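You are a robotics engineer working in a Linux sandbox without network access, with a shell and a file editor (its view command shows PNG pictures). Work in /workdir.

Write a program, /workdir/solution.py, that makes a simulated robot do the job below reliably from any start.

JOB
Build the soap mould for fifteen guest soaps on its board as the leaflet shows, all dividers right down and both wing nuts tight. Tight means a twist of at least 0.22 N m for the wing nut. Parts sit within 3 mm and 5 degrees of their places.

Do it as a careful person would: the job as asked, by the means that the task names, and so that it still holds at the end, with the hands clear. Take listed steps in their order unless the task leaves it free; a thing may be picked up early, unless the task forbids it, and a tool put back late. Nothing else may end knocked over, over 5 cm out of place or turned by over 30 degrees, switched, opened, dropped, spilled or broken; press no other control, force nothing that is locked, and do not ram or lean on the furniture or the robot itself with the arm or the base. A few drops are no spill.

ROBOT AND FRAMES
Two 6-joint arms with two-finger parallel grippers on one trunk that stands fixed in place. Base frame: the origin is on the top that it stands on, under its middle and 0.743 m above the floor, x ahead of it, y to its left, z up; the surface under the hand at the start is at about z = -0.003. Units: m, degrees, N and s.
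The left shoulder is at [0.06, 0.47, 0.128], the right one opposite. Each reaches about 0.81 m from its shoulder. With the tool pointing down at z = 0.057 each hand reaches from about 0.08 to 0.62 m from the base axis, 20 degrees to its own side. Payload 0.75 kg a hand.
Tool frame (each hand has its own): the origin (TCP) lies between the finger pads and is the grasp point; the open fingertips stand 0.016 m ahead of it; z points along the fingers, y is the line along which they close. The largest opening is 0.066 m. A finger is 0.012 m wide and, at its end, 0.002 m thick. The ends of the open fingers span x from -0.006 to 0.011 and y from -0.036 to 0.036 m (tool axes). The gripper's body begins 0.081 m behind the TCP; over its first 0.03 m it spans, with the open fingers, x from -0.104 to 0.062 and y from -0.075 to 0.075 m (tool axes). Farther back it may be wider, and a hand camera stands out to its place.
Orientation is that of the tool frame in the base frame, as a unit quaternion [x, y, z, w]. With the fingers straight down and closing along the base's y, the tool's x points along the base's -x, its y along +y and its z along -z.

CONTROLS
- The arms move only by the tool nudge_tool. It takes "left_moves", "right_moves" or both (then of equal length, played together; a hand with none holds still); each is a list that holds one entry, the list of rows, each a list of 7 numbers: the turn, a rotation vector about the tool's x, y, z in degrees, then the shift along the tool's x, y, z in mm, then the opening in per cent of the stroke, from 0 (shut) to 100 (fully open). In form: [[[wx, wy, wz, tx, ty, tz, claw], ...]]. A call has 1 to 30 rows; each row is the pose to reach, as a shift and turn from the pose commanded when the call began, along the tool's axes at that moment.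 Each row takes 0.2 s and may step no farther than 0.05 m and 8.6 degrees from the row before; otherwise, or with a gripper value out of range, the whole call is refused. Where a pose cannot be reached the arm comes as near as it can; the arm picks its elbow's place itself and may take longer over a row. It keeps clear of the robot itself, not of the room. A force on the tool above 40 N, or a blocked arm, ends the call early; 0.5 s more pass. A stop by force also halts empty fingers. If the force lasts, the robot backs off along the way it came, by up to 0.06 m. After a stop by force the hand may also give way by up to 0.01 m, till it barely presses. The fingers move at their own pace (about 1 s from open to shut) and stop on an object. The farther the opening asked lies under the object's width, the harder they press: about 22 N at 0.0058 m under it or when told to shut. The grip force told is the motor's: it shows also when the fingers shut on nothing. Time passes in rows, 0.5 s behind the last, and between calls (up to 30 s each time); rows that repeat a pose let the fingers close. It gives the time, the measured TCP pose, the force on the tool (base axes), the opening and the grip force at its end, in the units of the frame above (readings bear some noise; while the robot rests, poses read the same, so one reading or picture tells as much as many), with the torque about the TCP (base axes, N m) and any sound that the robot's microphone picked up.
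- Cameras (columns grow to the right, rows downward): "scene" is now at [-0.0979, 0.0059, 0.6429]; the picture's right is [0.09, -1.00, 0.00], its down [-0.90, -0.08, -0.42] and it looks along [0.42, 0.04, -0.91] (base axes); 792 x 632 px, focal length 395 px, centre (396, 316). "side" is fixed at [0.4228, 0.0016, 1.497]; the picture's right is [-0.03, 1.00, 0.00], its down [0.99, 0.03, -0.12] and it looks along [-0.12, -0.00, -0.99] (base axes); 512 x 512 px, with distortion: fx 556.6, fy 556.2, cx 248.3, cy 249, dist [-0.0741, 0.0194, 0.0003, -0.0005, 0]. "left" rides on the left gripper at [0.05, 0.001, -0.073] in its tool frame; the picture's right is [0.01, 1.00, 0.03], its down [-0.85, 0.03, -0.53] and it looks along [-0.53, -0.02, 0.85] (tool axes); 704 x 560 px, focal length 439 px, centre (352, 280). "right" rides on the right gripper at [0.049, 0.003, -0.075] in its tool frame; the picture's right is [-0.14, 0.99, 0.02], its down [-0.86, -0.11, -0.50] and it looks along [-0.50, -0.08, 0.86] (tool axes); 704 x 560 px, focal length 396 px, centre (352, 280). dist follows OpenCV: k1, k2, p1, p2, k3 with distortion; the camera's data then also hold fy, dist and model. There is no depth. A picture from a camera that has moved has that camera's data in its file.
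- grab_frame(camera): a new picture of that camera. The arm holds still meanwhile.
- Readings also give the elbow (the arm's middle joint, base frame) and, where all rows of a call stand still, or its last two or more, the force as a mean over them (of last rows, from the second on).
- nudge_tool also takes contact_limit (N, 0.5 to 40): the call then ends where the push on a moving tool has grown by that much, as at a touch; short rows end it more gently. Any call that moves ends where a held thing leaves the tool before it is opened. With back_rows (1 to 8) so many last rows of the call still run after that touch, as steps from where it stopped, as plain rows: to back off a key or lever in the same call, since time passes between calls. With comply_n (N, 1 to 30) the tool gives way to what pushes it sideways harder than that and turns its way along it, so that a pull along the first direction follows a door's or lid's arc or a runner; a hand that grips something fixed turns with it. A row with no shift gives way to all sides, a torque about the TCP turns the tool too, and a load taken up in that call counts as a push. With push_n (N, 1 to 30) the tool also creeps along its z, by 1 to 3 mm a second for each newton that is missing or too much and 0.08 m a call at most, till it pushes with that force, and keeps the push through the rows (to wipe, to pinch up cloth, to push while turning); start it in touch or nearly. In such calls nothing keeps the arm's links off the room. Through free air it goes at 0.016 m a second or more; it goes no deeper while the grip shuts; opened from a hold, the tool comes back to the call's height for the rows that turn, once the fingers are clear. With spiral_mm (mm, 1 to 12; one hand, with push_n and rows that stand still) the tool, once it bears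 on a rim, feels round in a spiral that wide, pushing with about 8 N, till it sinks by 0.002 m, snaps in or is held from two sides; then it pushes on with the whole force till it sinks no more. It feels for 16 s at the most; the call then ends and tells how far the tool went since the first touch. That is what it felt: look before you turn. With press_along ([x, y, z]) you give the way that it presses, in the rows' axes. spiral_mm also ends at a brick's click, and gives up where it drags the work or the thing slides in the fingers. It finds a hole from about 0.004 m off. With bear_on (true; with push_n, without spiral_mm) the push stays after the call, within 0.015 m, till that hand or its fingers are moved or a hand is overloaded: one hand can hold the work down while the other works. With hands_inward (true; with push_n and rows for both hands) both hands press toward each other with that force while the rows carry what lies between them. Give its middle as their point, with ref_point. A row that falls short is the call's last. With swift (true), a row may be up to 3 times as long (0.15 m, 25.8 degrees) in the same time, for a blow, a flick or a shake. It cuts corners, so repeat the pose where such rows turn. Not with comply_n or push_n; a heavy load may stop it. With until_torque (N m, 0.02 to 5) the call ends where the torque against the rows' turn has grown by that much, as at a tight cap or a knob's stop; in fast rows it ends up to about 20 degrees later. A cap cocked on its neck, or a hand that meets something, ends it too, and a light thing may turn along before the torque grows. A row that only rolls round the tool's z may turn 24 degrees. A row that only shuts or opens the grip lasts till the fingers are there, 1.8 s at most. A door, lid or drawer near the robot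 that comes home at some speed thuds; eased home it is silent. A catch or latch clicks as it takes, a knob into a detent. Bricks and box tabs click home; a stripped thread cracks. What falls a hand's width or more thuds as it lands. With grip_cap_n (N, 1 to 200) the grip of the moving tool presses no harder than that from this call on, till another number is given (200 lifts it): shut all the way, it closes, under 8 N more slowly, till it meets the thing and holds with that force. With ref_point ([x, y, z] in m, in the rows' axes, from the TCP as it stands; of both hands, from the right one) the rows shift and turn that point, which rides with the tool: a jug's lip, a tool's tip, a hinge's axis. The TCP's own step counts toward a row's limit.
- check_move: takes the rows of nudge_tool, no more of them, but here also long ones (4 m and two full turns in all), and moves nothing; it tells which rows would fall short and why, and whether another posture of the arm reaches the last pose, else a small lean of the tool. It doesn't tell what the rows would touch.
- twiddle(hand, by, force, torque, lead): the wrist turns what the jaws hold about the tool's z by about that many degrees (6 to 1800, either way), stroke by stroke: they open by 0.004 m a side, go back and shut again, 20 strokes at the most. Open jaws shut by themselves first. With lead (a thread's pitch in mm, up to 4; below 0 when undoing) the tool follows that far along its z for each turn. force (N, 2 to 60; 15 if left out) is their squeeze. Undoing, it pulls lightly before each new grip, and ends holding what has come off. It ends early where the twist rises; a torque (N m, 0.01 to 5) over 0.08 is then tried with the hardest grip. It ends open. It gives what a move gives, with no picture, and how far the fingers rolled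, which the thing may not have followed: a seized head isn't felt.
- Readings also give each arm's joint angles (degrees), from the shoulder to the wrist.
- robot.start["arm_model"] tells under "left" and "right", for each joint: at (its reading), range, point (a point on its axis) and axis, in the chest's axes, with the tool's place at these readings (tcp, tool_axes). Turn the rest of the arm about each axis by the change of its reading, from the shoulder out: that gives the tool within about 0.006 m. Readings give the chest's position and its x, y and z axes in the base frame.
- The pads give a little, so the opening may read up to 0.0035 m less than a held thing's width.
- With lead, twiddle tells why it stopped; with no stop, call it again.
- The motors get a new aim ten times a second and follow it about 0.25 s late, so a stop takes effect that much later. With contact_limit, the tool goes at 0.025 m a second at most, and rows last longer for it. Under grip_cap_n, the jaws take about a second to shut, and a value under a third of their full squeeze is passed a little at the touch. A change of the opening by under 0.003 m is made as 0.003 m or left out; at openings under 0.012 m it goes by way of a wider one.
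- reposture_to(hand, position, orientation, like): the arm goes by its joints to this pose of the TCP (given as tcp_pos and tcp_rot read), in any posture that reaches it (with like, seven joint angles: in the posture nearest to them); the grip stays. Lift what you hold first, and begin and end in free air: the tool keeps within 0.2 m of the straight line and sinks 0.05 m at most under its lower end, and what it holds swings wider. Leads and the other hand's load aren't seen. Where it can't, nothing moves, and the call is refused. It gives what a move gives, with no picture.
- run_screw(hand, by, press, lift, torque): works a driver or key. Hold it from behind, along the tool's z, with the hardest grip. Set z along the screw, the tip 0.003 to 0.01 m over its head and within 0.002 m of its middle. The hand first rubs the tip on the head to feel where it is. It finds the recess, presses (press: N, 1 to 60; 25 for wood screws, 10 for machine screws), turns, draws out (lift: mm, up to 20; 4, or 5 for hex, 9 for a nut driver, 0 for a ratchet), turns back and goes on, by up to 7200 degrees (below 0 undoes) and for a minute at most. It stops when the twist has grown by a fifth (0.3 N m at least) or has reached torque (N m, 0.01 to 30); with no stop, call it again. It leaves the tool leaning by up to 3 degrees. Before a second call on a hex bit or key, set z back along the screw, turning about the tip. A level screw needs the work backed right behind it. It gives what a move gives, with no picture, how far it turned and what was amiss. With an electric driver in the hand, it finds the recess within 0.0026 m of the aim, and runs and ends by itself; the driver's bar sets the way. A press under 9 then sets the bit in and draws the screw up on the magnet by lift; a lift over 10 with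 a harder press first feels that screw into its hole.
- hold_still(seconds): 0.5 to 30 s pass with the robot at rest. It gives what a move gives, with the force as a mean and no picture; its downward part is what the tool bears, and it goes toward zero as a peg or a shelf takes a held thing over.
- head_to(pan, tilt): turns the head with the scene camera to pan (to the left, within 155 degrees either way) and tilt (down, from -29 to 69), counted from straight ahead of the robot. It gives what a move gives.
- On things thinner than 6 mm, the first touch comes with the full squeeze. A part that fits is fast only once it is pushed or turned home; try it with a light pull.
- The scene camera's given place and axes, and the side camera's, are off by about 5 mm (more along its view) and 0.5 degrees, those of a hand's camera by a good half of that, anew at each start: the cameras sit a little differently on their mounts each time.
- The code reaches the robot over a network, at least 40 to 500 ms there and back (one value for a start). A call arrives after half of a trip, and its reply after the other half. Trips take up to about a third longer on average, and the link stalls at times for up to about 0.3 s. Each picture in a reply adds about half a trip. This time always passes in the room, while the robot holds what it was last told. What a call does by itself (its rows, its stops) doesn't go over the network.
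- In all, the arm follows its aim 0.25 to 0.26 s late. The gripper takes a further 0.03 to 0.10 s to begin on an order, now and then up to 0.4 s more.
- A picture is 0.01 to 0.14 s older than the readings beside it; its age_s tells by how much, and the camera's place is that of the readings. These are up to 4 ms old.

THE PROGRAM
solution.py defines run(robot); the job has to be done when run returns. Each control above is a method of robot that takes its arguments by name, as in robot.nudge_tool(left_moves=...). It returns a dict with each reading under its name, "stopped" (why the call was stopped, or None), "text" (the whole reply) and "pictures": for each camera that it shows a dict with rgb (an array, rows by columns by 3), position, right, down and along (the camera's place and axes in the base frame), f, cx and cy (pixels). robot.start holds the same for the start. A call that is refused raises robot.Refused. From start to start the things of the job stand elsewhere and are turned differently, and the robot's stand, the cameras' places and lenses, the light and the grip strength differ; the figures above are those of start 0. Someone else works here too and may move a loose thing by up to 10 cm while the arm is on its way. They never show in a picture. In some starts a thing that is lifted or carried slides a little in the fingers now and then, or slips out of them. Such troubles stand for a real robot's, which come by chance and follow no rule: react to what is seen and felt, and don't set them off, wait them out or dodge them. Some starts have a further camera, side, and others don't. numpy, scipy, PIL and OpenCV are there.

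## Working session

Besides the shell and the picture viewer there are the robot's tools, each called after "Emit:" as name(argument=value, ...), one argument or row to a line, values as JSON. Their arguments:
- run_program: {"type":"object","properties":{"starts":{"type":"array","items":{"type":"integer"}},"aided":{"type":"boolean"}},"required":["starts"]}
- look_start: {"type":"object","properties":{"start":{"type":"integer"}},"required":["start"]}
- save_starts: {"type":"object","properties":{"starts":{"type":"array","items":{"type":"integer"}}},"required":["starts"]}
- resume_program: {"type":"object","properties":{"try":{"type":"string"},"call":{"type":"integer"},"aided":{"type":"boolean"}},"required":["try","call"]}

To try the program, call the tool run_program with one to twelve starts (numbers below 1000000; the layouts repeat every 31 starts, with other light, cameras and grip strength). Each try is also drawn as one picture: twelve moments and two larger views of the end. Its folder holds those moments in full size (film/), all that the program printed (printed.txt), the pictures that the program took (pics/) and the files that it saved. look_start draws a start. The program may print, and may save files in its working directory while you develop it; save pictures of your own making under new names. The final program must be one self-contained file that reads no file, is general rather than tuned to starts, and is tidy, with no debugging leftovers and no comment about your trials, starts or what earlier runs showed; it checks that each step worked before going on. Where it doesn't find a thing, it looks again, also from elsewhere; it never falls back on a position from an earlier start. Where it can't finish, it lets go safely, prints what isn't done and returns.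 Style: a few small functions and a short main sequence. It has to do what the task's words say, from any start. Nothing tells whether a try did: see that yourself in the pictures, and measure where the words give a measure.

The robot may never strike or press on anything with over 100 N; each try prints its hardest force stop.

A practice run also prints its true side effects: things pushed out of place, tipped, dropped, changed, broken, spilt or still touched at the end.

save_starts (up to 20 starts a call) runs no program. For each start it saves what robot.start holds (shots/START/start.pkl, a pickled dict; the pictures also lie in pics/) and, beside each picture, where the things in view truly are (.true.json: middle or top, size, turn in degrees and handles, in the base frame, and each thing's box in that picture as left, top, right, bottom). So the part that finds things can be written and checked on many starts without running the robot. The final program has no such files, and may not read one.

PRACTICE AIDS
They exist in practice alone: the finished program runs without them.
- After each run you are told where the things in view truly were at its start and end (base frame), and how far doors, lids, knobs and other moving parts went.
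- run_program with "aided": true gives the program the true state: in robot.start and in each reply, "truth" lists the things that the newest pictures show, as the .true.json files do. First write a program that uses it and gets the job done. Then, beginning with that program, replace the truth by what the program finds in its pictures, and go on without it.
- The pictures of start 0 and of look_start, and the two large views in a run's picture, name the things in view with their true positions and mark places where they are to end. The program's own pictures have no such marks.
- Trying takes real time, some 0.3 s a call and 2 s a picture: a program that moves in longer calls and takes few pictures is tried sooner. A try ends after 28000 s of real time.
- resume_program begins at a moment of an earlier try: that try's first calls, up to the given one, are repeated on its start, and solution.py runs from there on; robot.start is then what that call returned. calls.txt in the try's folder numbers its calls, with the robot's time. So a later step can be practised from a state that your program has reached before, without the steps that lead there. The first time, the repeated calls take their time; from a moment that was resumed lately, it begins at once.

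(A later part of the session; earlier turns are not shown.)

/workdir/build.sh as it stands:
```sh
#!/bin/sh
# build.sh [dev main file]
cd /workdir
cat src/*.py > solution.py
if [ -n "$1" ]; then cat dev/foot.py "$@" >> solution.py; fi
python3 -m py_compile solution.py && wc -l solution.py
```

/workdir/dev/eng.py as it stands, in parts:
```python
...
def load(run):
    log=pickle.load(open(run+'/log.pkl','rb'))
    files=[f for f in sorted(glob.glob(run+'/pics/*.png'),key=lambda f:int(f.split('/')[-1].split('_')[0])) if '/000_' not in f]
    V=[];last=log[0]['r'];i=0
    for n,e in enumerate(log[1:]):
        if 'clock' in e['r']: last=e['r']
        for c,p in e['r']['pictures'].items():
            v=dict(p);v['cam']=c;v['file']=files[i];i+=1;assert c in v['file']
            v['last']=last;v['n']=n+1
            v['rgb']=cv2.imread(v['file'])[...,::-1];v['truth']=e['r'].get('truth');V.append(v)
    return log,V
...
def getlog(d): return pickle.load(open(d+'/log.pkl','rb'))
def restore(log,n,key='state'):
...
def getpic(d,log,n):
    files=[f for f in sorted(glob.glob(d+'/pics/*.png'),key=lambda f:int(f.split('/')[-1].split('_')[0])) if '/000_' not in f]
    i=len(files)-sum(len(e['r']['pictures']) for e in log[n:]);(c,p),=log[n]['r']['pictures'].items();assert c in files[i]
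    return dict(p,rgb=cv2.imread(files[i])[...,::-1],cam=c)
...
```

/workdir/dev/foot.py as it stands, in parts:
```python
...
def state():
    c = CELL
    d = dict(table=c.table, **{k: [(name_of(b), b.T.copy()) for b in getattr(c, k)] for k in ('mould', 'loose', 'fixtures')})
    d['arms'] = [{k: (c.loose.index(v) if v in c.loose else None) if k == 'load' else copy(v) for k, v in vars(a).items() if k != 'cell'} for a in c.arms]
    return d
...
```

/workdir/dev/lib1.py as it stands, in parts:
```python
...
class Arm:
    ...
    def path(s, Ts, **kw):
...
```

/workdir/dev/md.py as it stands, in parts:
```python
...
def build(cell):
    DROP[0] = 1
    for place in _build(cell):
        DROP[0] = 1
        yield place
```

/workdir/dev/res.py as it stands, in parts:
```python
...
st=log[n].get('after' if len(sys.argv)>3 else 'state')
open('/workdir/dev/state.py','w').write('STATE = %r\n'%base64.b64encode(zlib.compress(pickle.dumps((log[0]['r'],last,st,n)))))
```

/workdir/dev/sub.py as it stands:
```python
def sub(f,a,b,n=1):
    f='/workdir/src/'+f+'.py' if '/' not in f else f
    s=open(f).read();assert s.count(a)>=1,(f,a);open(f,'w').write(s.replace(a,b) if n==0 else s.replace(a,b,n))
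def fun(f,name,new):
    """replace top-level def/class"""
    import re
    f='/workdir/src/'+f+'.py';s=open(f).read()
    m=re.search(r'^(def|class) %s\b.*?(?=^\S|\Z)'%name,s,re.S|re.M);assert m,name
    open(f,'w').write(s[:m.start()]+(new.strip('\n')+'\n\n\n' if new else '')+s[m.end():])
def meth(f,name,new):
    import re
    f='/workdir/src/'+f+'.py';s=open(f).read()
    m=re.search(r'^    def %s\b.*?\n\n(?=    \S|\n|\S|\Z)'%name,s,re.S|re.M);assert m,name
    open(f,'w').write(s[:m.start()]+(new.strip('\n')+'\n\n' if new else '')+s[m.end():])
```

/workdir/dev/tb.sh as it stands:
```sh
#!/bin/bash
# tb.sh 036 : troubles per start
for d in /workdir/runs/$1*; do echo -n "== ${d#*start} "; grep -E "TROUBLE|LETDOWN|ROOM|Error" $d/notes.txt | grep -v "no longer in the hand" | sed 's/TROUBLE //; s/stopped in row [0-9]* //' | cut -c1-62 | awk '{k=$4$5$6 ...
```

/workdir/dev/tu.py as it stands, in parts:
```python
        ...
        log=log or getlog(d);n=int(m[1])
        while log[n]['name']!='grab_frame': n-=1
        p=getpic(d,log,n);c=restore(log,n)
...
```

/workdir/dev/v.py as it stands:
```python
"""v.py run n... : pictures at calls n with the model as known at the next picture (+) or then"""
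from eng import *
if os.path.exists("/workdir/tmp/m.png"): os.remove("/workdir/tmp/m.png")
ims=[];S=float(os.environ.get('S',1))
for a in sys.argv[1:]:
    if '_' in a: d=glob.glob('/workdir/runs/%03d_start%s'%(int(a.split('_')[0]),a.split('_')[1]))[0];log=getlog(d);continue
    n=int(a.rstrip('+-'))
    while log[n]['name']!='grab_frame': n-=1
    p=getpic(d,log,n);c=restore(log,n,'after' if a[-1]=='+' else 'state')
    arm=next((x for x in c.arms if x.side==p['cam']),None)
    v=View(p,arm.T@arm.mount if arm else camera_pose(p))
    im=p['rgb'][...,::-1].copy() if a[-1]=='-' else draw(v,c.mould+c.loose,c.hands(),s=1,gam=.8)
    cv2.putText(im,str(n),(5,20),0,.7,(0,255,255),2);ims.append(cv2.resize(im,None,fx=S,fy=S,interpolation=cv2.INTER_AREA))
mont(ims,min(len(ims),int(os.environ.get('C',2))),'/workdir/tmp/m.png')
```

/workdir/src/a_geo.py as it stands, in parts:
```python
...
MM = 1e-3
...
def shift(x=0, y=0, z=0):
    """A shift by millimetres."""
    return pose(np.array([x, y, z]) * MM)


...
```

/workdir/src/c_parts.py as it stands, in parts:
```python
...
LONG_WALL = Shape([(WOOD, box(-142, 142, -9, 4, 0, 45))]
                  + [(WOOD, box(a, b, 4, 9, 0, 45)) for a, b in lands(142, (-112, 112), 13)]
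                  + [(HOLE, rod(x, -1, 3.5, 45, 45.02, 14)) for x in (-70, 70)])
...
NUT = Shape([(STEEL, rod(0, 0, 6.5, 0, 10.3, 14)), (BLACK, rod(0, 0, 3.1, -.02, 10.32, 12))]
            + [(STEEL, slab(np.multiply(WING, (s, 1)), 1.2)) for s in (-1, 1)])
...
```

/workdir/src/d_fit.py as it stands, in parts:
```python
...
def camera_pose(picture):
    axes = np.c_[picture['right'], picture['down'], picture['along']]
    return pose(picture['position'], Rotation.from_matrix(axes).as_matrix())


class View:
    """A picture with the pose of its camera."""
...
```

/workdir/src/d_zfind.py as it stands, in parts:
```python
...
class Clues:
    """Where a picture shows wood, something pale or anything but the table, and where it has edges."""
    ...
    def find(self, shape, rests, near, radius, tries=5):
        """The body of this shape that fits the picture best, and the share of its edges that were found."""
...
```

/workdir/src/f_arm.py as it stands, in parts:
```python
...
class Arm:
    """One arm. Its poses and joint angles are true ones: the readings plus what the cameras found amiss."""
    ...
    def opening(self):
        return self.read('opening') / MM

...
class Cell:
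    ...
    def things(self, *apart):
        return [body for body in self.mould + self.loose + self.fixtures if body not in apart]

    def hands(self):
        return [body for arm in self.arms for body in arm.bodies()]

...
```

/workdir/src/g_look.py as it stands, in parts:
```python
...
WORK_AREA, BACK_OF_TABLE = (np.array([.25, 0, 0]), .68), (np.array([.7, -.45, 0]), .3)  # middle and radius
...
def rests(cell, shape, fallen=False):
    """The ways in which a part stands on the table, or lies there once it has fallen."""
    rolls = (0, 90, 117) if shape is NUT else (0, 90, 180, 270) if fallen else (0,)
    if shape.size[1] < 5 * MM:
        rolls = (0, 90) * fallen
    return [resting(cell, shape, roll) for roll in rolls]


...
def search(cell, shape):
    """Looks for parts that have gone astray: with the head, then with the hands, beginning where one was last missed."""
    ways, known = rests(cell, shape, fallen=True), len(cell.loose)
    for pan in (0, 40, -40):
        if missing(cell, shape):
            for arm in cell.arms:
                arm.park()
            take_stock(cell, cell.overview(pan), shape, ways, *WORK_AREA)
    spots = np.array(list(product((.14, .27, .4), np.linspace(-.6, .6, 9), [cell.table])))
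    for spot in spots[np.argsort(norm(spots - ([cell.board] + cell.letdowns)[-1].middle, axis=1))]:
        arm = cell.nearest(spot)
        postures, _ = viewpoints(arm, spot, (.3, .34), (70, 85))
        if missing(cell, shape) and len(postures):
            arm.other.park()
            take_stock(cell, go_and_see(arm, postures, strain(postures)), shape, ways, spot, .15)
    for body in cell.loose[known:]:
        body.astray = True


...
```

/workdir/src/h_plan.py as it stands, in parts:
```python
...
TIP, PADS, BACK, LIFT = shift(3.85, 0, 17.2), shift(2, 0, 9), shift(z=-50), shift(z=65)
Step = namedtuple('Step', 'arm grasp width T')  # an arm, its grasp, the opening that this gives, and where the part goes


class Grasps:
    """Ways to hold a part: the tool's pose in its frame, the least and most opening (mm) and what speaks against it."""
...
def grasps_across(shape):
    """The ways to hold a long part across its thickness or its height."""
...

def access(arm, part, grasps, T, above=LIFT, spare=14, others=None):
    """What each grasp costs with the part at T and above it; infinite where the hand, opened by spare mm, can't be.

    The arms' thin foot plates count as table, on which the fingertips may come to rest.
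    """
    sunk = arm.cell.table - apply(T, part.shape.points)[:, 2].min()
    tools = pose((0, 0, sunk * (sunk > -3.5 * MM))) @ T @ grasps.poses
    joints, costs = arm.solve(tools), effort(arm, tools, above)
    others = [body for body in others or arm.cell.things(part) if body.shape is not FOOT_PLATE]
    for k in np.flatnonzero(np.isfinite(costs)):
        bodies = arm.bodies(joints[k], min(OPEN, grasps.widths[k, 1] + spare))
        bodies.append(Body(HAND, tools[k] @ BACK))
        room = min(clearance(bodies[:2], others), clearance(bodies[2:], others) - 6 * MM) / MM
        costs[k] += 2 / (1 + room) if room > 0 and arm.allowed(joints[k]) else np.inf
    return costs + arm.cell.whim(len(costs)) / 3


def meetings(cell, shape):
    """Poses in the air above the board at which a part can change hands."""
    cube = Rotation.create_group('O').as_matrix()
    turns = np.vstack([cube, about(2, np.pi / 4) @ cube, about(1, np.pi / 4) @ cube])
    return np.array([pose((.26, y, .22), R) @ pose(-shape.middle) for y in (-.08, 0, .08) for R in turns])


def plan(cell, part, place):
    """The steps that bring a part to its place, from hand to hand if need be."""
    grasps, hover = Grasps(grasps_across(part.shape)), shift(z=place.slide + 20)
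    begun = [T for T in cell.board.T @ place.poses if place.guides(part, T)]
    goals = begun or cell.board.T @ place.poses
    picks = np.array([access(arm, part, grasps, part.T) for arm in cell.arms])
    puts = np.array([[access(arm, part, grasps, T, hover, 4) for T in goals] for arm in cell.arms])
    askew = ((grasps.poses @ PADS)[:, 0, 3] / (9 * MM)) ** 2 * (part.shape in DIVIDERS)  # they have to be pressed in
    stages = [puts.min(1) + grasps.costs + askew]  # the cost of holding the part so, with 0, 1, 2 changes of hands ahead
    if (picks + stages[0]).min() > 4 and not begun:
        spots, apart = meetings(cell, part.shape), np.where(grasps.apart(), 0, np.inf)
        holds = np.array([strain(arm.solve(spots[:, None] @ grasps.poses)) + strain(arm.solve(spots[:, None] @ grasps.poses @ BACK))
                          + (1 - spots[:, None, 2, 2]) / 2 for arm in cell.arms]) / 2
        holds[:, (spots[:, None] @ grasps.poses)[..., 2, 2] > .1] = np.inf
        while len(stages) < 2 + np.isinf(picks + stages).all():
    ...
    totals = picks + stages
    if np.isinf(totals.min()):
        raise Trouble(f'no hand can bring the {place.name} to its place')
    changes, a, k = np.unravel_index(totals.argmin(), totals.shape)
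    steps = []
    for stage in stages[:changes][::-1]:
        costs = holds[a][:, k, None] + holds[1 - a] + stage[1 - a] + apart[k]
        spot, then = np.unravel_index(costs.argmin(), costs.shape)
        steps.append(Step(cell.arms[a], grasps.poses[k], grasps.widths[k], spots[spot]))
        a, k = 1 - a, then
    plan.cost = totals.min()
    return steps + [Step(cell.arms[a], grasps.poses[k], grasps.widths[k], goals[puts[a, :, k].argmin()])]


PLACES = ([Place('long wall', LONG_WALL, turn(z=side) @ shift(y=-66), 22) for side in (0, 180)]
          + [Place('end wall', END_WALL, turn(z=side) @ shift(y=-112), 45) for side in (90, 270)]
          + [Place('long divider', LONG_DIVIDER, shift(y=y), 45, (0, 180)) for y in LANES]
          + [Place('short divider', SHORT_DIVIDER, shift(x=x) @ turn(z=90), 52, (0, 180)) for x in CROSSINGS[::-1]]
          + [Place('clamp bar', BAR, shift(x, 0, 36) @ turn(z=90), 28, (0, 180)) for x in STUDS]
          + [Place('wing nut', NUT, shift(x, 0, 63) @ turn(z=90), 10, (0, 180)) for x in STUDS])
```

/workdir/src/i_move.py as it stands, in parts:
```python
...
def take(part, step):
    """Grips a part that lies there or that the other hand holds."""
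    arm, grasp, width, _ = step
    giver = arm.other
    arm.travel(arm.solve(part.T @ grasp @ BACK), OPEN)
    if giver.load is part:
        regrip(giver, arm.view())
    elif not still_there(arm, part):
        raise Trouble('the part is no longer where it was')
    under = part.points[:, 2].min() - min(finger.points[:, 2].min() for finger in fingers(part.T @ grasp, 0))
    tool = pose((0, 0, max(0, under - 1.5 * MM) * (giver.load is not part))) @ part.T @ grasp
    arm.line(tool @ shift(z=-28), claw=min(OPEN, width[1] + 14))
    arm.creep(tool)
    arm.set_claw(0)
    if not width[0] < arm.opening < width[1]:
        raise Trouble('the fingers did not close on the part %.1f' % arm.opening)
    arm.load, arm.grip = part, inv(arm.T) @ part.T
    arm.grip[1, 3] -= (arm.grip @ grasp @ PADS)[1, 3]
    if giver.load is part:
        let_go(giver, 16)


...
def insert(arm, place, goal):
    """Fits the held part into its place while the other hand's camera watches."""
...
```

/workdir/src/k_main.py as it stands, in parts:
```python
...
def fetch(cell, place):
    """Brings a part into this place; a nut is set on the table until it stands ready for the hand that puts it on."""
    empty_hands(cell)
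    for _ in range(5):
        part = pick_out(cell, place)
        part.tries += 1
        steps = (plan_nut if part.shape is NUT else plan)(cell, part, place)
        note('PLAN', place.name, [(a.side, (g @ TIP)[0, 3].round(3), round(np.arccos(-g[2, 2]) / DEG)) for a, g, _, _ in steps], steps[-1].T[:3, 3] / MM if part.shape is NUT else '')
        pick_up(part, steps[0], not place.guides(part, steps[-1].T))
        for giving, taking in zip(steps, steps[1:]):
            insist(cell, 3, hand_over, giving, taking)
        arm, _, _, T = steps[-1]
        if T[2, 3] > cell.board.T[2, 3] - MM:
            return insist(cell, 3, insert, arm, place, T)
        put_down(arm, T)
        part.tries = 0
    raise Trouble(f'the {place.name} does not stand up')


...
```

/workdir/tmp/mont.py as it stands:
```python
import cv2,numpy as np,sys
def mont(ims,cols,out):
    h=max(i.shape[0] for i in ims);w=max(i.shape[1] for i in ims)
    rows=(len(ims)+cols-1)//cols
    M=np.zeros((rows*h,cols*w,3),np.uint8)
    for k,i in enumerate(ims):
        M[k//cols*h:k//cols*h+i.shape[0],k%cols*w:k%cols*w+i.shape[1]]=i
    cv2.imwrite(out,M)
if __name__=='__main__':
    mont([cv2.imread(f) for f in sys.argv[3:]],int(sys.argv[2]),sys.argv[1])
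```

Emit:
run_program(
  starts=[0,1,3,7,25,10,14,20],
  aided=true,
)

```text
start 0: the program ran to its end; ended at 2358 s after 2054 calls; force stops 0; side effects: none; picture: runs/042_start0/film.png
truly, at the start (base frame, m): long wall middle [0.265, 0.217, 0.019], turned -2.0 degrees; end wall middle [0.42, 0.001, 0.019], turned 78.0 degrees; long wall middle [0.339, 0.278, 0.019], turned 10.0 degrees; end wall middle [0.413, -0.164, 0.019], turned 31.0 degrees; long divider middle [0.316, -0.226, 0.027], turned 1.0 degrees; long divider middle [0.316, -0.262, 0.027], turned 1.0 degrees; short divider middle [0.317, -0.298, 0.027], turned 1.0 degrees; short divider middle [0.318, -0.334, 0.027], turned 1.0 degrees; short divider middle [0.318, -0.37, 0.027], turned 1.0 degrees; short divider middle [0.319, -0.406, 0.027], turned 1.0 degrees; clamp bar middle [0.364, 0.357, 0.007], turned 95.0 degrees; clamp bar middle [0.308, 0.469, 0.007], turned 76.0 degrees; wing nut middle [0.111, 0.342, 0.003], turned -139.0 degrees; wing nut middle [0.186, 0.316, 0.003], turned 96.0 degrees; leaflet middle [0.618, 0.03, 0.129], turned -85.0 degrees; cornflower jar middle [0.603, -0.378, 0.053], turned -115.0 degrees
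truly, at the end (base frame, m): long wall middle [0.22, -0.003, 0.035], turned 91.0 degrees; end wall middle [0.284, 0.11, 0.035], turned 1.0 degrees; long wall middle [0.352, 0.0, 0.035], turned -89.0 degrees; end wall middle [0.289, -0.114, 0.035], turned -179.0 degrees; long divider middle [0.316, -0.227, 0.027], turned 1.0 degrees; long divider middle [0.316, -0.262, 0.027], turned 1.0 degrees; short divider middle [0.317, -0.298, 0.027], turned 1.0 degrees; short divider middle [0.318, -0.334, 0.027], turned 1.0 degrees; short divider middle [0.318, -0.37, 0.027], turned 1.0 degrees; short divider middle [0.319, -0.406, 0.027], turned 1.0 degrees; clamp bar middle [0.289, -0.128, 0.059], turned 91.0 degrees; clamp bar middle [0.284, 0.125, 0.059], turned -92.0 degrees; wing nut middle [0.284, 0.125, 0.086], turned 2.0 degrees; wing nut middle [0.289, -0.129, 0.086], turned 1.0 degrees; cornflower jar middle [0.603, -0.378, 0.053], turned -115.0 degrees
The mould is built and both wing nuts are tight.

start 1: the program ran to its end; ended at 489 s after 116 calls; force stops 0; side effects: none; picture: runs/042_start1/film.png
truly, at the start (base frame, m): long wall middle [0.363, 0.206, 0.022], turned -9.0 degrees; end wall middle [0.431, 0.107, 0.022], turned 129.0 degrees; long wall middle [0.336, 0.272, 0.022], turned -176.0 degrees; end wall middle [0.484, -0.03, 0.022], turned -99.0 degrees; long divider middle [0.314, -0.236, 0.03], turned -2.0 degrees; long divider middle [0.312, -0.272, 0.03], turned -2.0 degrees; short divider middle [0.311, -0.308, 0.03], turned -2.0 degrees; short divider middle [0.31, -0.344, 0.03], turned -2.0 degrees; short divider middle [0.309, -0.38, 0.03], turned -2.0 degrees; short divider middle [0.308, -0.416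, 0.03], turned -2.0 degrees; clamp bar middle [0.499, 0.406, 0.01], turned 80.0 degrees; clamp bar middle [0.273, 0.462, 0.01], turned -30.0 degrees; wing nut middle [0.193, 0.125, 0.006], turned 89.0 degrees; wing nut middle [0.052, 0.26, 0.006], turned 64.0 degrees; leaflet middle [0.643, -0.032, 0.132], turned -91.0 degrees; cornflower jar middle [0.652, -0.413, 0.056], turned -31.0 degrees
truly, at the end (base frame, m): long wall middle [0.374, 0.249, 0.009], turned 6.0 degrees; end wall middle [0.431, 0.107, 0.022], turned 129.0 degrees; long wall middle [0.333, 0.304, 0.009], turned -174.0 degrees; end wall middle [0.484, -0.03, 0.022], turned -99.0 degrees; long divider middle [0.314, -0.236, 0.03], turned -2.0 degrees; long divider middle [0.312, -0.272, 0.03], turned -2.0 degrees; short divider middle [0.311, -0.308, 0.03], turned -2.0 degrees; short divider middle [0.31, -0.344, 0.03], turned -2.0 degrees; short divider middle [0.309, -0.38, 0.03], turned -2.0 degrees; short divider middle [0.308, -0.416, 0.03], turned -2.0 degrees; clamp bar middle [0.499, 0.406, 0.01], turned 80.0 degrees; clamp bar middle [0.273, 0.462, 0.01], turned -30.0 degrees; wing nut middle [0.193, 0.125, 0.006], turned 89.0 degrees; wing nut middle [0.052, 0.26, 0.006], turned 64.0 degrees; cornflower jar middle [0.652, -0.413, 0.056], turned -31.0 degrees
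Given up: no hand can bring the long wall to its place.
Not done: long wall, long wall, end wall, end wall, clamp bar, clamp bar, wing nut, wing nut

start 3: the program ran to its end; ended at 2435 s after 1580 calls; force stops 1, the hardest at 40 N; side effects: none; picture: runs/042_start3/film.png
truly, at the start (base frame, m): long wall middle [0.307, 0.252, 0.02], turned 9.0 degrees; end wall middle [0.134, -0.065, 0.02], turned -68.0 degrees; long wall middle [0.225, 0.29, 0.02], turned 12.0 degrees; end wall middle [0.413, 0.208, 0.02], turned -164.0 degrees; long divider middle [0.327, -0.21, 0.028], turned 9.0 degrees; long divider middle [0.333, -0.246, 0.028], turned 9.0 degrees; short divider middle [0.338, -0.281, 0.028], turned 9.0 degrees; short divider middle [0.344, -0.317, 0.028], turned 9.0 degrees; short divider middle [0.35, -0.352, 0.028], turned 9.0 degrees; short divider middle [0.355, -0.388, 0.028], turned 9.0 degrees; clamp bar middle [0.38, 0.385, 0.008], turned 115.0 degrees; clamp bar middle [0.322, 0.464, 0.008], turned -45.0 degrees; wing nut middle [0.163, 0.347, 0.008], turned -104.0 degrees; wing nut middle [0.041, 0.267, 0.005], turned -173.0 degrees; leaflet middle [0.574, -0.029, 0.131], turned -68.0 degrees
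truly, at the end (base frame, m): long wall middle [0.332, 0.019, 0.036], turned -81.0 degrees; end wall middle [0.285, -0.102, 0.036], turned -171.0 degrees; long wall middle [0.202, -0.002, 0.036], turned 99.0 degrees; end wall middle [0.25, 0.119, 0.036], turned -171.0 degrees; long divider middle [0.327, -0.21, 0.028], turned 9.0 degrees; long divider middle [0.333, -0.246, 0.028], turned 9.0 degrees; short divider middle [0.338, -0.281, 0.028], turned 9.0 degrees; short divider middle [0.344, -0.317, 0.028], turned 9.0 degrees; short divider middle [0.35, -0.352, 0.028], turned 9.0 degrees; short divider middle [0.355, -0.388, 0.028], turned 9.0 degrees; clamp bar middle [0.287, -0.116, 0.06], turned -79.0 degrees; clamp bar middle [0.248, 0.134, 0.06], turned -82.0 degrees; wing nut middle [0.287, -0.117, 0.087], turned -171.0 degrees; wing nut middle [0.247, 0.134, 0.087], turned 9.0 degrees
The mould is built and both wing nuts are tight.

start 7: the program ran to its end; ended at 2195 s after 1034 calls; force stops 0; side effects: none; picture: runs/042_start7/film.png
truly, at the start (base frame, m): long wall middle [0.461, 0.114, 0.014], turned 83.0 degrees; end wall middle [0.534, 0.208, 0.014], turned -86.0 degrees; long wall middle [0.272, 0.335, 0.014], turned 0.0 degrees; end wall middle [0.439, -0.144, 0.014], turned -2.0 degrees; long divider middle [0.324, -0.183, 0.021], turned -5.0 degrees; long divider middle [0.321, -0.219, 0.021], turned -5.0 degrees; short divider middle [0.319, -0.255, 0.021], turned -5.0 degrees; short divider middle [0.316, -0.291, 0.021], turned -5.0 degrees; short divider middle [0.313, -0.327, 0.021], turned -5.0 degrees; short divider middle [0.31, -0.363, 0.021], turned -5.0 degrees; clamp bar middle [0.465,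 0.372, 0.002], turned -96.0 degrees; clamp bar middle [0.42, 0.495, 0.002], turned 83.0 degrees; wing nut middle [0.313, 0.246, -0.002], turned 117.0 degrees; wing nut middle [0.294, 0.389, -0.002], turned -117.0 degrees; cornflower jar middle [0.61, -0.411, 0.048], turned -65.0 degrees; leaflet middle [0.654, 0.051, 0.124], turned -95.0 degrees
truly, at the end (base frame, m): long wall middle [0.383, 0.037, 0.03], turned -95.0 degrees; end wall middle [0.326, 0.154, 0.03], turned -5.0 degrees; long wall middle [0.251, 0.048, 0.03], turned 85.0 degrees; end wall middle [0.307, -0.07, 0.03], turned 175.0 degrees; long divider middle [0.324, -0.183, 0.021], turned -5.0 degrees; long divider middle [0.321, -0.219, 0.021], turned -5.0 degrees; short divider middle [0.319, -0.255, 0.021], turned -5.0 degrees; short divider middle [0.316, -0.291, 0.021], turned -5.0 degrees; short divider middle [0.313, -0.327, 0.021], turned -5.0 degrees; short divider middle [0.31, -0.363, 0.021], turned -5.0 degrees; clamp bar middle [0.306, -0.083, 0.054], turned 85.0 degrees; clamp bar middle [0.328, 0.17, 0.054], turned -94.0 degrees; wing nut middle [0.307, -0.084, 0.081], turned 175.0 degrees; wing nut middle [0.327, 0.169, 0.081], turned -4.0 degrees; cornflower jar middle [0.61, -0.411, 0.048], turned -65.0 degrees; soap flake jar middle [0.645, -0.527, 0.048], turned -65.0 degrees
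The mould is built and both wing nuts are tight.

start 25: the program ran to its end; ended at 4285 s after 1125 calls; force stops 0; side effects: none; picture: runs/042_start25/film.png
truly, at the start (base frame, m): long wall middle [0.382, 0.203, 0.015], turned -1.0 degrees; end wall middle [0.5, 0.102, 0.015], turned 82.0 degrees; long wall middle [0.361, 0.252, 0.015], turned -4.0 degrees; end wall middle [0.446, -0.17, 0.015], turned -60.0 degrees; long divider middle [0.313, -0.238, 0.022], turned -2.0 degrees; long divider middle [0.312, -0.274, 0.022], turned -2.0 degrees; short divider middle [0.311, -0.31, 0.022], turned -2.0 degrees; short divider middle [0.31, -0.346, 0.022], turned -2.0 degrees; short divider middle [0.309, -0.382, 0.022], turned -2.0 degrees; short divider middle [0.308, -0.418, 0.022], turned -2.0 degrees; clamp bar middle [0.376, 0.307, 0.003], turned -104.0 degrees; clamp bar middle [0.346, 0.435, 0.003], turned 97.0 degrees; wing nut middle [0.235, 0.335, -0.001], turned -75.0 degrees; wing nut middle [0.441, 0.354, -0.001], turned 22.0 degrees; leaflet middle [0.627, -0.139, 0.125], turned -90.0 degrees
truly, at the end (base frame, m): long wall middle [0.378, 0.17, 0.011], turned 7.0 degrees; end wall middle [0.5, 0.096, 0.015], turned 81.0 degrees; long wall middle [0.36, -0.015, 0.031], turned -92.0 degrees; end wall middle [0.446, -0.17, 0.015], turned -60.0 degrees; long divider middle [0.313, -0.238, 0.022], turned -2.0 degrees; long divider middle [0.312, -0.274, 0.022], turned -2.0 degrees; short divider middle [0.311, -0.31, 0.022], turned -2.0 degrees; short divider middle [0.31, -0.346, 0.022], turned -2.0 degrees; short divider middle [0.309, -0.382, 0.022], turned -2.0 degrees; short divider middle [0.308, -0.418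, 0.022], turned -2.0 degrees; clamp bar middle [0.376, 0.307, 0.003], turned -104.0 degrees; clamp bar middle [0.346, 0.435, 0.003], turned 97.0 degrees; wing nut middle [0.235, 0.335, -0.001], turned -75.0 degrees; wing nut middle [0.441, 0.354, -0.001], turned 22.0 degrees; cornflower jar middle [0.634, -0.413, 0.049], turned -47.0 degrees
Given up: no long wall is to be found.
Not done: long wall, end wall, end wall, clamp bar, clamp bar, wing nut, wing nut

start 10: the program ran to its end; ended at 1046 s after 351 calls; force stops 0; side effects: none; picture: runs/042_start10/film.png
truly, at the start (base frame, m): long wall middle [0.334, 0.17, 0.02], turned 11.0 degrees; end wall middle [0.497, 0.011, 0.02], turned -86.0 degrees; long wall middle [0.514, 0.262, 0.02], turned -5.0 degrees; end wall middle [0.494, -0.179, 0.02], turned 129.0 degrees; long divider middle [0.376, -0.261, 0.028], turned 4.0 degrees; long divider middle [0.379, -0.297, 0.028], turned 4.0 degrees; short divider middle [0.381, -0.333, 0.028], turned 4.0 degrees; short divider middle [0.384, -0.369, 0.028], turned 4.0 degrees; short divider middle [0.381, -0.403, 0.028], turned 4.0 degrees; short divider middle [0.389, -0.441, 0.028], turned 4.0 degrees; clamp bar middle [0.325, 0.458, 0.008], turned 98.0 degrees; clamp bar middle [0.364, 0.366, 0.008], turned -75.0 degrees; wing nut middle [0.09, 0.272, 0.005], turned -72.0 degrees; wing nut middle [0.331, 0.226, 0.005], turned 69.0 degrees; leaflet middle [0.641, -0.075, 0.131], turned -84.0 degrees
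truly, at the end (base frame, m): long wall middle [0.402, -0.033, 0.036], turned -86.0 degrees; end wall middle [0.513, 0.011, 0.004], turned -84.0 degrees; long wall middle [0.27, -0.042, 0.036], turned 94.0 degrees; end wall middle [0.328, 0.074, 0.036], turned 4.0 degrees; long divider middle [0.376, -0.261, 0.028], turned 4.0 degrees; long divider middle [0.379, -0.297, 0.028], turned 4.0 degrees; short divider middle [0.381, -0.333, 0.028], turned 4.0 degrees; short divider middle [0.384, -0.369, 0.028], turned 4.0 degrees; short divider middle [0.381, -0.403, 0.028], turned 4.0 degrees; short divider middle [0.389, -0.441, 0.028], turned 4.0 degrees; clamp bar middle [0.325, 0.458, 0.008], turned 98.0 degrees; clamp bar middle [0.364, 0.366, 0.008], turned -75.0 degrees; wing nut middle [0.09, 0.272, 0.005], turned -72.0 degrees; wing nut middle [0.33, 0.232, 0.004], turned 65.0 degrees
Given up: no hand can bring the end wall to its place.
Not done: end wall, clamp bar, clamp bar, wing nut, wing nut

start 14: the program ran to its end; ended at 2090 s after 1030 calls; force stops 0; side effects: none; picture: runs/042_start14/film.png
truly, at the start (base frame, m): long wall middle [0.319, 0.161, 0.022], turned -10.0 degrees; end wall middle [0.508, 0.075, 0.022], turned 93.0 degrees; long wall middle [0.411, 0.245, 0.022], turned -7.0 degrees; end wall middle [0.484, -0.16, 0.022], turned -84.0 degrees; long divider middle [0.341, -0.265, 0.03], turned -2.0 degrees; long divider middle [0.34, -0.301, 0.03], turned -2.0 degrees; short divider middle [0.338, -0.337, 0.03], turned -2.0 degrees; short divider middle [0.337, -0.373, 0.03], turned -2.0 degrees; short divider middle [0.328, -0.409, 0.03], turned -3.0 degrees; short divider middle [0.334, -0.445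, 0.03], turned -2.0 degrees; clamp bar middle [0.358, 0.477, 0.01], turned -74.0 degrees; clamp bar middle [0.479, 0.37, 0.01], turned -87.0 degrees; wing nut middle [0.216, 0.278, 0.007], turned 103.0 degrees; wing nut middle [0.176, 0.358, 0.007], turned -32.0 degrees; leaflet middle [0.646, -0.066, 0.132], turned -85.0 degrees; cornflower jar middle [0.652, -0.421, 0.056], turned -68.0 degrees
truly, at the end (base frame, m): long wall middle [0.392, -0.042, 0.038], turned -92.0 degrees; end wall middle [0.33, 0.072, 0.038], turned -2.0 degrees; long wall middle [0.259, -0.036, 0.038], turned 87.0 degrees; end wall middle [0.322, -0.151, 0.038], turned 178.0 degrees; long divider middle [0.341, -0.265, 0.03], turned -2.0 degrees; long divider middle [0.34, -0.301, 0.03], turned -2.0 degrees; short divider middle [0.338, -0.337, 0.03], turned -2.0 degrees; short divider middle [0.337, -0.373, 0.03], turned -2.0 degrees; short divider middle [0.328, -0.409, 0.03], turned -3.0 degrees; short divider middle [0.334, -0.445, 0.03], turned -2.0 degrees; clamp bar middle [0.331, 0.088, 0.062], turned 86.0 degrees; clamp bar middle [0.32, -0.166, 0.062], turned -93.0 degrees; wing nut middle [0.32, -0.166, 0.089], turned 177.0 degrees; wing nut middle [0.331, 0.088, 0.089], turned -2.0 degrees; cornflower jar middle [0.652, -0.421, 0.056], turned -68.0 degrees
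The mould is built and both wing nuts are tight.

start 20: the program ran to its end; ended at 2345 s after 1115 calls; force stops 0; side effects: none; picture: runs/042_start20/film.png
truly, at the start (base frame, m): long wall middle [0.353, 0.237, 0.016], turned 174.0 degrees; end wall middle [0.416, 0.143, 0.016], turned -73.0 degrees; long wall middle [0.034, 0.158, 0.016], turned 25.0 degrees; end wall middle [0.429, -0.046, 0.016], turned 52.0 degrees; long divider middle [0.311, -0.206, 0.024], turned 2.0 degrees; long divider middle [0.306, -0.242, 0.024], turned 3.0 degrees; short divider middle [0.308, -0.278, 0.024], turned 3.0 degrees; short divider middle [0.31, -0.314, 0.024], turned 3.0 degrees; short divider middle [0.312, -0.35, 0.024], turned 3.0 degrees; short divider middle [0.313, -0.386, 0.024], turned 3.0 degrees; clamp bar middle [0.398, 0.321, 0.004], turned 63.0 degrees; clamp bar middle [0.429, 0.452, 0.004], turned 95.0 degrees; wing nut middle [0.321, 0.418, 0.0], turned 125.0 degrees; wing nut middle [0.242, 0.488, 0.0], turned 93.0 degrees; leaflet middle [0.601, -0.013, 0.126], turned -89.0 degrees
truly, at the end (base frame, m): long wall middle [0.335, 0.02, 0.032], turned -87.0 degrees; end wall middle [0.264, 0.129, 0.032], turned 3.0 degrees; long wall middle [0.203, 0.014, 0.032], turned 93.0 degrees; end wall middle [0.275, -0.095, 0.032], turned -177.0 degrees; long divider middle [0.311, -0.206, 0.024], turned 2.0 degrees; long divider middle [0.306, -0.242, 0.024], turned 3.0 degrees; short divider middle [0.308, -0.278, 0.024], turned 3.0 degrees; short divider middle [0.31, -0.314, 0.024], turned 3.0 degrees; short divider middle [0.312, -0.35, 0.024], turned 3.0 degrees; short divider middle [0.313, -0.386, 0.024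], turned 3.0 degrees; clamp bar middle [0.274, -0.11, 0.056], turned -88.0 degrees; clamp bar middle [0.264, 0.144, 0.056], turned 93.0 degrees; wing nut middle [0.275, -0.109, 0.083], turned 3.0 degrees; wing nut middle [0.263, 0.144, 0.083], turned 4.0 degrees
The mould is built and both wing nuts are tight.
```

```bash
cd /workdir; dev/tb.sh 042 | sed 's/fetch . dropped/D/g; s/LETDOWN/L/g; s/\.[0-9]//g' | cut -c1-1300; cd dev; S=.5 C=4 python3 v.py 42_1 80+ 42_10 345+ 42_25 200- 300-
```

```text
== 0 67: D;71: L [262 218 90];78: fetch 2 the part is no longer where it was;125: L [255 194 12];141: D;146: L [324 204 79];221: D;227: L [417 4 88];288: D;293: L [412 -162 88];322: hand_over 1 the right arm has no free way;434: D;439: L [357 357 76];626: D;630: L [302 468 76];779: insert 1 the part has not stayed down in its place;828: D;833: L [181 315 71];1071: D;1076: L [108 343 72];1467: fetch 2 a pose was out of reach;
== 1 77: D;81: L [353 195 86];86: fetch 2 no hand can bring the long wall to its place;89: L [330 264 16];94: fetch 3 no hand can bring the long wall to its place;
== 10 64: D;68: L [340 169 80];152: D;157: L [520 260 82];236: D;242: L [500 10 78];249: fetch 2 no hand can bring the end wall to its place;
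== 14 62: D;66: L [319 168 84];141: D;146: L [412 251 82];234: D;239: L [512 84 79];314: D;319: L [491 -154 80];381: D;386: L [478 376 66];514: D;518: L [355 483 66];564: hand_over 1 (left hand): the held thing left the tool; th;575: L [324 590 68];590: fetch 3 the part is no longer where it was;593: L [358 548 3];769: D;774: L [215 280 66];961: D;966: L [176 361 63];
== 20 60: D;64: L [352 239 81];241: D;247: L [33 163 80];418: D;423: L [413 144 79];515: D;521: L [422 -45 76];529: fetch 2 the part is no longer where it was;533: L [449 -73 -4];548: fetch 3 (right hand): the held thing left the tool; the c;555: L [431 -48 -3];626: L [400 325 1];682: D;686: L [404 355 67];796: fetch 1 (left hand): the held thing left the tool; the co;804: L [429 455 69];831: hand_over 1 the right arm has no free way;894: D;898: L [321 421 63];1045: D;1050: L [242 490 64];
== 25 66: D;69: L [384 206 76];86: L [221 267 11];109: L [368 216 -3];175: L [365 255 13];252: fetch 1 no long wall is to be found;287: L [458 183 -3];372: fetch 2 no long wall is to be found;472: L [691 -390 -3];482: L [702 -395 -1];560: fetch 4 no long wall is to be found;570: L [704 -392 -3];653: fetch 5 no long wall is to be found;848: L [701 -396 -6];853: L [701 -396 -6];933: fetch 8 no long wall is to be found;943: L [702 -395 -1];1029: fetch 9 no long wall is to be found;
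== 3 62: D;65: L [305 252 89];231: D;236: L [223 292 88];305: L [412 208 21];327: D;332: L [418 178 68];533: D;539: L [134 -63 83];724: D;729: L [379 388 74];784: insert 1 the part is not seen in the fingers;810: L [119 -157 11];1059: D;1064: L [322 468 74];1257: D;1457: fetch 1 (left hand): the force on the tool passed its li;1479: D;1486: L [39 268 71];
== 7 65: D;69: L [465 124 86];225: D;229: L [278 344 79];391: D;397: L [542 215 80];473: D;478: L [443 -135 77];492: fetch 2 (right hand): the held thing left the tool; the c;654: D;659: L [473 387 67];778: D;782: L [426 504 67];863: D;972: L [304 405 62];
```

View /workdir/tmp/m.png

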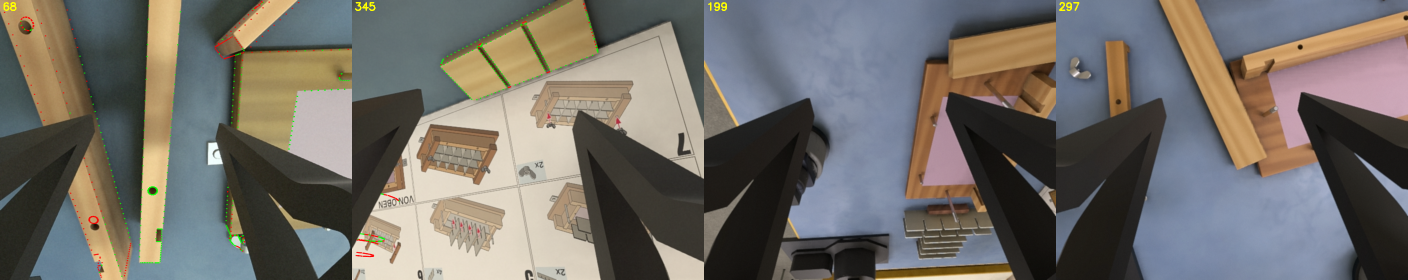

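```bash
cd /workdir; awk -F: '$1>1070' runs/042_start0/notes.txt | cut -c1-100 | tr '\n' ';' | cut -c1-2600; echo; cd dev; cat > t.py <<'EOF'
from eng import *
d='/workdir/runs/042_start25';log=getlog(d)
ns=[n for n in range(175,300) if log[n]['name']=='grab_frame' and 'scene' in log[n]['r']['pictures']][:3]
for n in ns:
    p=getpic(d,log,n);c=restore(log,n);v=View(p,camera_pose(p));w=rests(c,LONG_WALL,True)
    for ways in (w,[shift(z=12)@w[1]],[shift(z=12)@w[3]]):
        b,s=Clues(v,c.things()+c.hands()).find(LONG_WALL,ways,*WORK_AREA);print(n,round(s,2),b and b.middle/MM)
EOF
python3 t.py
```

```text
1071: DROPPED NUT;1071: TROUBLE fetch 1 dropped;1076: best_fit .78 .78;1076: LETDOWN [108.6 343.7 72.3];1079: find .97 [88.4 348.6 6.3] [.11 .88 -.45];1082: best_fit .88 .77;1463: PLAN wing nut [[left -.00 130]] [240.0 240.0 7.4];1465: best_fit .89 .74;1467: TROUBLE fetch 2 a pose was out of reach;1476: best_fit .82 .76;1979: PLAN wing nut [[left .00 128]] [280.0 280.0 7.4];1981: best_fit .86 .74;1999: PLAN wing nut [[left -.00 0]] [280.7 126.8 81.0];2049: LEFT -0/8 .91 [-.02 -.37];2050: DONE wing nut;2054: wall 2094 cpu 328 clock 2358.2;

178 0.57 [356.71 172.7   -2.29]
178 0.76 [383.52 173.49   7.92]
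178 0.9 [375.71 171.78  11.14]
180 0.57 [351.72 173.83  -3.44]
180 0.74 [368.29 173.78   9.48]
180 0.85 [368.28 173.68   9.86]
182 0.73 [ 701.51 -396.99   -1.21]
182 0.69 [385.26 169.41   8.79]
182 0.81 [385.31 169.29   9.07]
```

```bash
cd /workdir; cat > tmp/e5.py <<'EOF'
import sys; sys.path.insert(0,'/workdir/dev')
from sub import *
sub('g_look','''    ways, known = rests(cell, shape, fallen=True), len(cell.loose)
''','''    ways, known = rests(cell, shape, fallen=True), len(cell.loose)
    ways += [shift(z=12) @ way for way in ways if shape is not NUT]  # partly on something else
''')
sub('h_plan','''Step = namedtuple('Step', 'arm grasp width T')  # an arm, its grasp, the opening that this gives, and where the part goes
''','''SPARE = 14  # mm by which the fingers open wider than a part

# An arm, its grasp, the opening that this gives, where the part goes, and how much wider the fingers open to take it.
Step = namedtuple('Step', 'arm grasp width T spare', defaults=[SPARE])
''')
sub('h_plan','spare=14, others=None','spare=SPARE, others=None')
sub('h_plan','''def meetings(cell, shape):''','''def picking(cell, part, grasps):
    """What each grasp of a loose part costs each arm, and the spare opening. At a pinch, fingers may wedge loose things aside."""
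    for spare, others in ((SPARE, None), (4, None), (4, cell.mould + cell.fixtures)):
        picks = np.array([access(arm, part, grasps, part.T, LIFT, spare, others) for arm in cell.arms])
        if (picks + grasps.costs).min() < 15:
            break
    return picks, spare


def meetings(cell, shape):''')
sub('h_plan','''    picks = np.array([access(arm, part, grasps, part.T) for arm in cell.arms])
''','''    picks, spare = picking(cell, part, grasps)
''')
sub('h_plan','''spots[spot]))
        a, k = 1 - a, then
''','''spots[spot], spare))
        a, k, spare = 1 - a, then, SPARE
''')
sub('h_plan','goals[puts[a, :, k].argmin()])]','goals[puts[a, :, k].argmin()], spare)]')
sub('i_move','arm, grasp, width, _ = step','arm, grasp, width, _, spare = step')
sub('i_move','width[1] + 14','width[1] + spare')
sub('k_main','arm, _, _, T = steps[-1]','arm, T = steps[-1].arm, steps[-1].T')
EOF
python3 tmp/e5.py; cd dev; cat > t.py <<'EOF'
from eng import *
Arm.allowed=lambda s,j:True
for d,n,pl in (('042_start1',94,0),('042_start10',249,3)):
    d='/workdir/runs/'+d;log=getlog(d)
    while log[n]['name']!='grab_frame': n-=1
    c=restore(log,n,'after')
    for part in [b for b in c.loose if b.shape is PLACES[pl].shape]:
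        try: st=plan(c,part,PLACES[pl]);print(part.middle,[(s.arm.side,s.spare,(s.grasp@TIP)[0,3].round(3)) for s in st],plan.cost)
        except Trouble as t: print(t)
g=Grasps(grasps_across(LONG_WALL));print(g.costs.max())
EOF
python3 t.py; cat mr.py res.py
```

```text
[0.32 0.3  0.01] [('left', 4, np.float64(0.011)), ('right', 14, np.float64(-0.011))] 4.015458826609949
[0.36 0.24 0.01] [('left', 4, np.float64(0.011)), ('right', 14, np.float64(-0.011))] 3.981239885349002
[ 0.5  -0.18  0.01] [('right', 14, np.float64(-0.02))] 0.7563789301903078
[ 0.52  0.01 -0.  ] [('left', 4, np.float64(0.01)), ('right', 14, np.float64(-0.02))] 3.880140673108144
21.658305456008346
def main(robot):
    cell = resume(robot)
    for place in PLACES[len(cell.mould) - 1:][:COUNT]:
        insist(cell, 10, fetch, cell, place)
        if place.shape is NUT:
            insist(cell, 4, tighten, cell, place)
        cell.setbacks = 0
        cell.picture('scene'); note('DONE', place.name)
"""res.py run_start n : writes dev/state.py for resuming after call n (a grab_frame)"""
import sys,glob,pickle,base64,zlib
a=sys.argv[1];n=int(sys.argv[2])
d=glob.glob('/workdir/runs/%03d_start%s'%(int(a.split('_')[0]),a.split('_')[1]))[0];log=pickle.load(open(d+'/log.pkl','rb'))
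last=next(e['r'] for e in log[n::-1] if 'left_tcp_pos' in e['r'])
st=log[n].get('after' if len(sys.argv)>3 else 'state')
open('/workdir/dev/state.py','w').write('STATE = %r\n'%base64.b64encode(zlib.compress(pickle.dumps((log[0]['r'],last,st,n)))))
```

```bash
cd /workdir; grep -E "PLAN long wall \[\[[a-z]+ -?\.0[678]" runs/03[4-9]*/notes.txt runs/04[02]*/notes.txt | cut -c1-110; cd dev; python3 - <<'EOF'
from eng import *
for d,n in (('042_start1',94),('042_start10',249),('042_start25',175)):
    log=getlog('/workdir/runs/'+d)
    while log[n]['name']!='grab_frame': n-=1
    print(d,n)
EOF
python3 res.py 42_1 94 after && echo "COUNT = 2" >> state.py; cd ..; ./build.sh dev/state.py dev/mr.py
```

```text
runs/042_start14/notes.txt:71: PLAN long wall [[left .08 90] [right .00 0]] 
042_start1 94
042_start10 249
042_start25 175
1842 solution.py
```

```bash
cd /workdir/dev; cat > mres.sh <<'EOF'
#!/bin/bash
# mres.sh COUNT "42_1 94 after" "42_10 249 after" ...
cd /workdir/dev; c=$1; shift; echo "STATES = []" > states.py
for a in "$@"; do python3 res.py $a; cat state.py >> states.py; echo "STATES.append(STATE)" >> states.py; done
cat >> states.py <<EOT
COUNT = $c
_resume = resume
def resume(robot):
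    global STATE
    import base64, zlib
    STATE = min(STATES, key=lambda s: sum(norm(np.subtract(pickle.loads(zlib.decompress(base64.b64decode(s)))[1][k], robot.r.hold_still(seconds=.5)[k])) for k in ('left_tcp_pos', 'right_tcp_pos')))
    return _resume(robot)
EOT
cd ..; ./build.sh dev/states.py dev/mr.py
EOF
chmod +x mres.sh; ./mres.sh 1 "42_1 94 after" "42_10 249 after" "42_25 175 after"
```

```text
1854 solution.py
```

Emit:
resume_program(
  try="042_start1",
  call=94,
)

```text
start 1: the program ran to its end; ended at 362 s after 9 calls; force stops 0; side effects: none; picture: runs/043_start1/film.png
truly, at the start (base frame, m): long wall middle [0.363, 0.206, 0.022], turned -9.0 degrees; end wall middle [0.431, 0.107, 0.022], turned 129.0 degrees; long wall middle [0.336, 0.272, 0.022], turned -176.0 degrees; end wall middle [0.484, -0.03, 0.022], turned -99.0 degrees; long divider middle [0.314, -0.236, 0.03], turned -2.0 degrees; long divider middle [0.312, -0.272, 0.03], turned -2.0 degrees; short divider middle [0.311, -0.308, 0.03], turned -2.0 degrees; short divider middle [0.31, -0.344, 0.03], turned -2.0 degrees; short divider middle [0.309, -0.38, 0.03], turned -2.0 degrees; short divider middle [0.308, -0.416, 0.03], turned -2.0 degrees; clamp bar middle [0.499, 0.406, 0.01], turned 80.0 degrees; clamp bar middle [0.273, 0.462, 0.01], turned -30.0 degrees; wing nut middle [0.193, 0.125, 0.006], turned 89.0 degrees; wing nut middle [0.052, 0.26, 0.006], turned 64.0 degrees; leaflet middle [0.643, -0.032, 0.132], turned -91.0 degrees; cornflower jar middle [0.652, -0.413, 0.056], turned -31.0 degrees
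truly, at the end (base frame, m): long wall middle [0.374, 0.249, 0.009], turned 6.0 degrees; end wall middle [0.431, 0.107, 0.022], turned 129.0 degrees; long wall middle [0.333, 0.304, 0.009], turned -174.0 degrees; end wall middle [0.484, -0.03, 0.022], turned -99.0 degrees; long divider middle [0.314, -0.236, 0.03], turned -2.0 degrees; long divider middle [0.312, -0.272, 0.03], turned -2.0 degrees; short divider middle [0.311, -0.308, 0.03], turned -2.0 degrees; short divider middle [0.31, -0.344, 0.03], turned -2.0 degrees; short divider middle [0.309, -0.38, 0.03], turned -2.0 degrees; short divider middle [0.308, -0.416, 0.03], turned -2.0 degrees; clamp bar middle [0.499, 0.406, 0.01], turned 80.0 degrees; clamp bar middle [0.273, 0.462, 0.01], turned -30.0 degrees; wing nut middle [0.193, 0.125, 0.006], turned 89.0 degrees; wing nut middle [0.052, 0.26, 0.006], turned 64.0 degrees; leaflet middle [0.643, -0.032, 0.132], turned -91.0 degrees; cornflower jar middle [0.652, -0.413, 0.056], turned -31.0 degrees
ValueError: too many values to unpack (expected 4)
```

Emit:
resume_program(
  try="042_start10",
  call=249,
)

```text
start 10: the program ran to its end; ended at 743 s after 10 calls; force stops 0; side effects: none; picture: runs/044_start10/film.png
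truly, at the start (base frame, m): long wall middle [0.334, 0.17, 0.02], turned 11.0 degrees; end wall middle [0.497, 0.011, 0.02], turned -86.0 degrees; long wall middle [0.514, 0.262, 0.02], turned -5.0 degrees; end wall middle [0.494, -0.179, 0.02], turned 129.0 degrees; long divider middle [0.376, -0.261, 0.028], turned 4.0 degrees; long divider middle [0.379, -0.297, 0.028], turned 4.0 degrees; short divider middle [0.381, -0.333, 0.028], turned 4.0 degrees; short divider middle [0.384, -0.369, 0.028], turned 4.0 degrees; short divider middle [0.381, -0.403, 0.028], turned 4.0 degrees; short divider middle [0.389, -0.441, 0.028], turned 4.0 degrees; clamp bar middle [0.325, 0.458, 0.008], turned 98.0 degrees; clamp bar middle [0.364, 0.366, 0.008], turned -75.0 degrees; wing nut middle [0.09, 0.272, 0.005], turned -72.0 degrees; wing nut middle [0.331, 0.226, 0.005], turned 69.0 degrees; leaflet middle [0.641, -0.075, 0.131], turned -84.0 degrees
truly, at the end (base frame, m): long wall middle [0.402, -0.034, 0.036], turned -86.0 degrees; end wall middle [0.513, 0.011, 0.004], turned -84.0 degrees; long wall middle [0.27, -0.043, 0.036], turned 94.0 degrees; end wall middle [0.494, -0.179, 0.02], turned 129.0 degrees; long divider middle [0.376, -0.261, 0.028], turned 4.0 degrees; long divider middle [0.379, -0.297, 0.028], turned 4.0 degrees; short divider middle [0.381, -0.333, 0.028], turned 4.0 degrees; short divider middle [0.384, -0.369, 0.028], turned 4.0 degrees; short divider middle [0.381, -0.403, 0.028], turned 4.0 degrees; short divider middle [0.389, -0.441, 0.028], turned 4.0 degrees; clamp bar middle [0.325, 0.458, 0.008], turned 98.0 degrees; clamp bar middle [0.364, 0.366, 0.008], turned -75.0 degrees; wing nut middle [0.09, 0.272, 0.005], turned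 -72.0 degrees; wing nut middle [0.33, 0.232, 0.004], turned 65.0 degrees; leaflet middle [0.641, -0.075, 0.131], turned -84.0 degrees; cornflower jar middle [0.748, -0.427, 0.054], turned -48.0 degrees
ValueError: too many values to unpack (expected 4)
```

Emit:
resume_program(
  try="042_start25",
  call=175,
)

```text
start 25: the program ran to its end; ended at 644 s after 11 calls; force stops 0; side effects: none; picture: runs/045_start25/film.png
truly, at the start (base frame, m): long wall middle [0.382, 0.203, 0.015], turned -1.0 degrees; end wall middle [0.5, 0.102, 0.015], turned 82.0 degrees; long wall middle [0.361, 0.252, 0.015], turned -4.0 degrees; end wall middle [0.446, -0.17, 0.015], turned -60.0 degrees; long divider middle [0.313, -0.238, 0.022], turned -2.0 degrees; long divider middle [0.312, -0.274, 0.022], turned -2.0 degrees; short divider middle [0.311, -0.31, 0.022], turned -2.0 degrees; short divider middle [0.31, -0.346, 0.022], turned -2.0 degrees; short divider middle [0.309, -0.382, 0.022], turned -2.0 degrees; short divider middle [0.308, -0.418, 0.022], turned -2.0 degrees; clamp bar middle [0.376, 0.307, 0.003], turned -104.0 degrees; clamp bar middle [0.346, 0.435, 0.003], turned 97.0 degrees; wing nut middle [0.235, 0.335, -0.001], turned -75.0 degrees; wing nut middle [0.441, 0.354, -0.001], turned 22.0 degrees; leaflet middle [0.627, -0.139, 0.125], turned -90.0 degrees
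truly, at the end (base frame, m): long wall middle [0.378, 0.17, 0.011], turned 7.0 degrees; end wall middle [0.5, 0.096, 0.015], turned 81.0 degrees; long wall middle [0.36, -0.015, 0.031], turned -92.0 degrees; end wall middle [0.446, -0.17, 0.015], turned -60.0 degrees; long divider middle [0.313, -0.238, 0.022], turned -2.0 degrees; long divider middle [0.312, -0.274, 0.022], turned -2.0 degrees; short divider middle [0.311, -0.31, 0.022], turned -2.0 degrees; short divider middle [0.31, -0.346, 0.022], turned -2.0 degrees; short divider middle [0.309, -0.382, 0.022], turned -2.0 degrees; short divider middle [0.308, -0.418, 0.022], turned -2.0 degrees; clamp bar middle [0.376, 0.307, 0.003], turned -104.0 degrees; clamp bar middle [0.346, 0.435, 0.003], turned 97.0 degrees; wing nut middle [0.235, 0.335, -0.001], turned -75.0 degrees; wing nut middle [0.441, 0.354, -0.001], turned 22.0 degrees; cornflower jar middle [0.634, -0.413, 0.049], turned -47.0 degrees
ValueError: too many values to unpack (expected 4)
```

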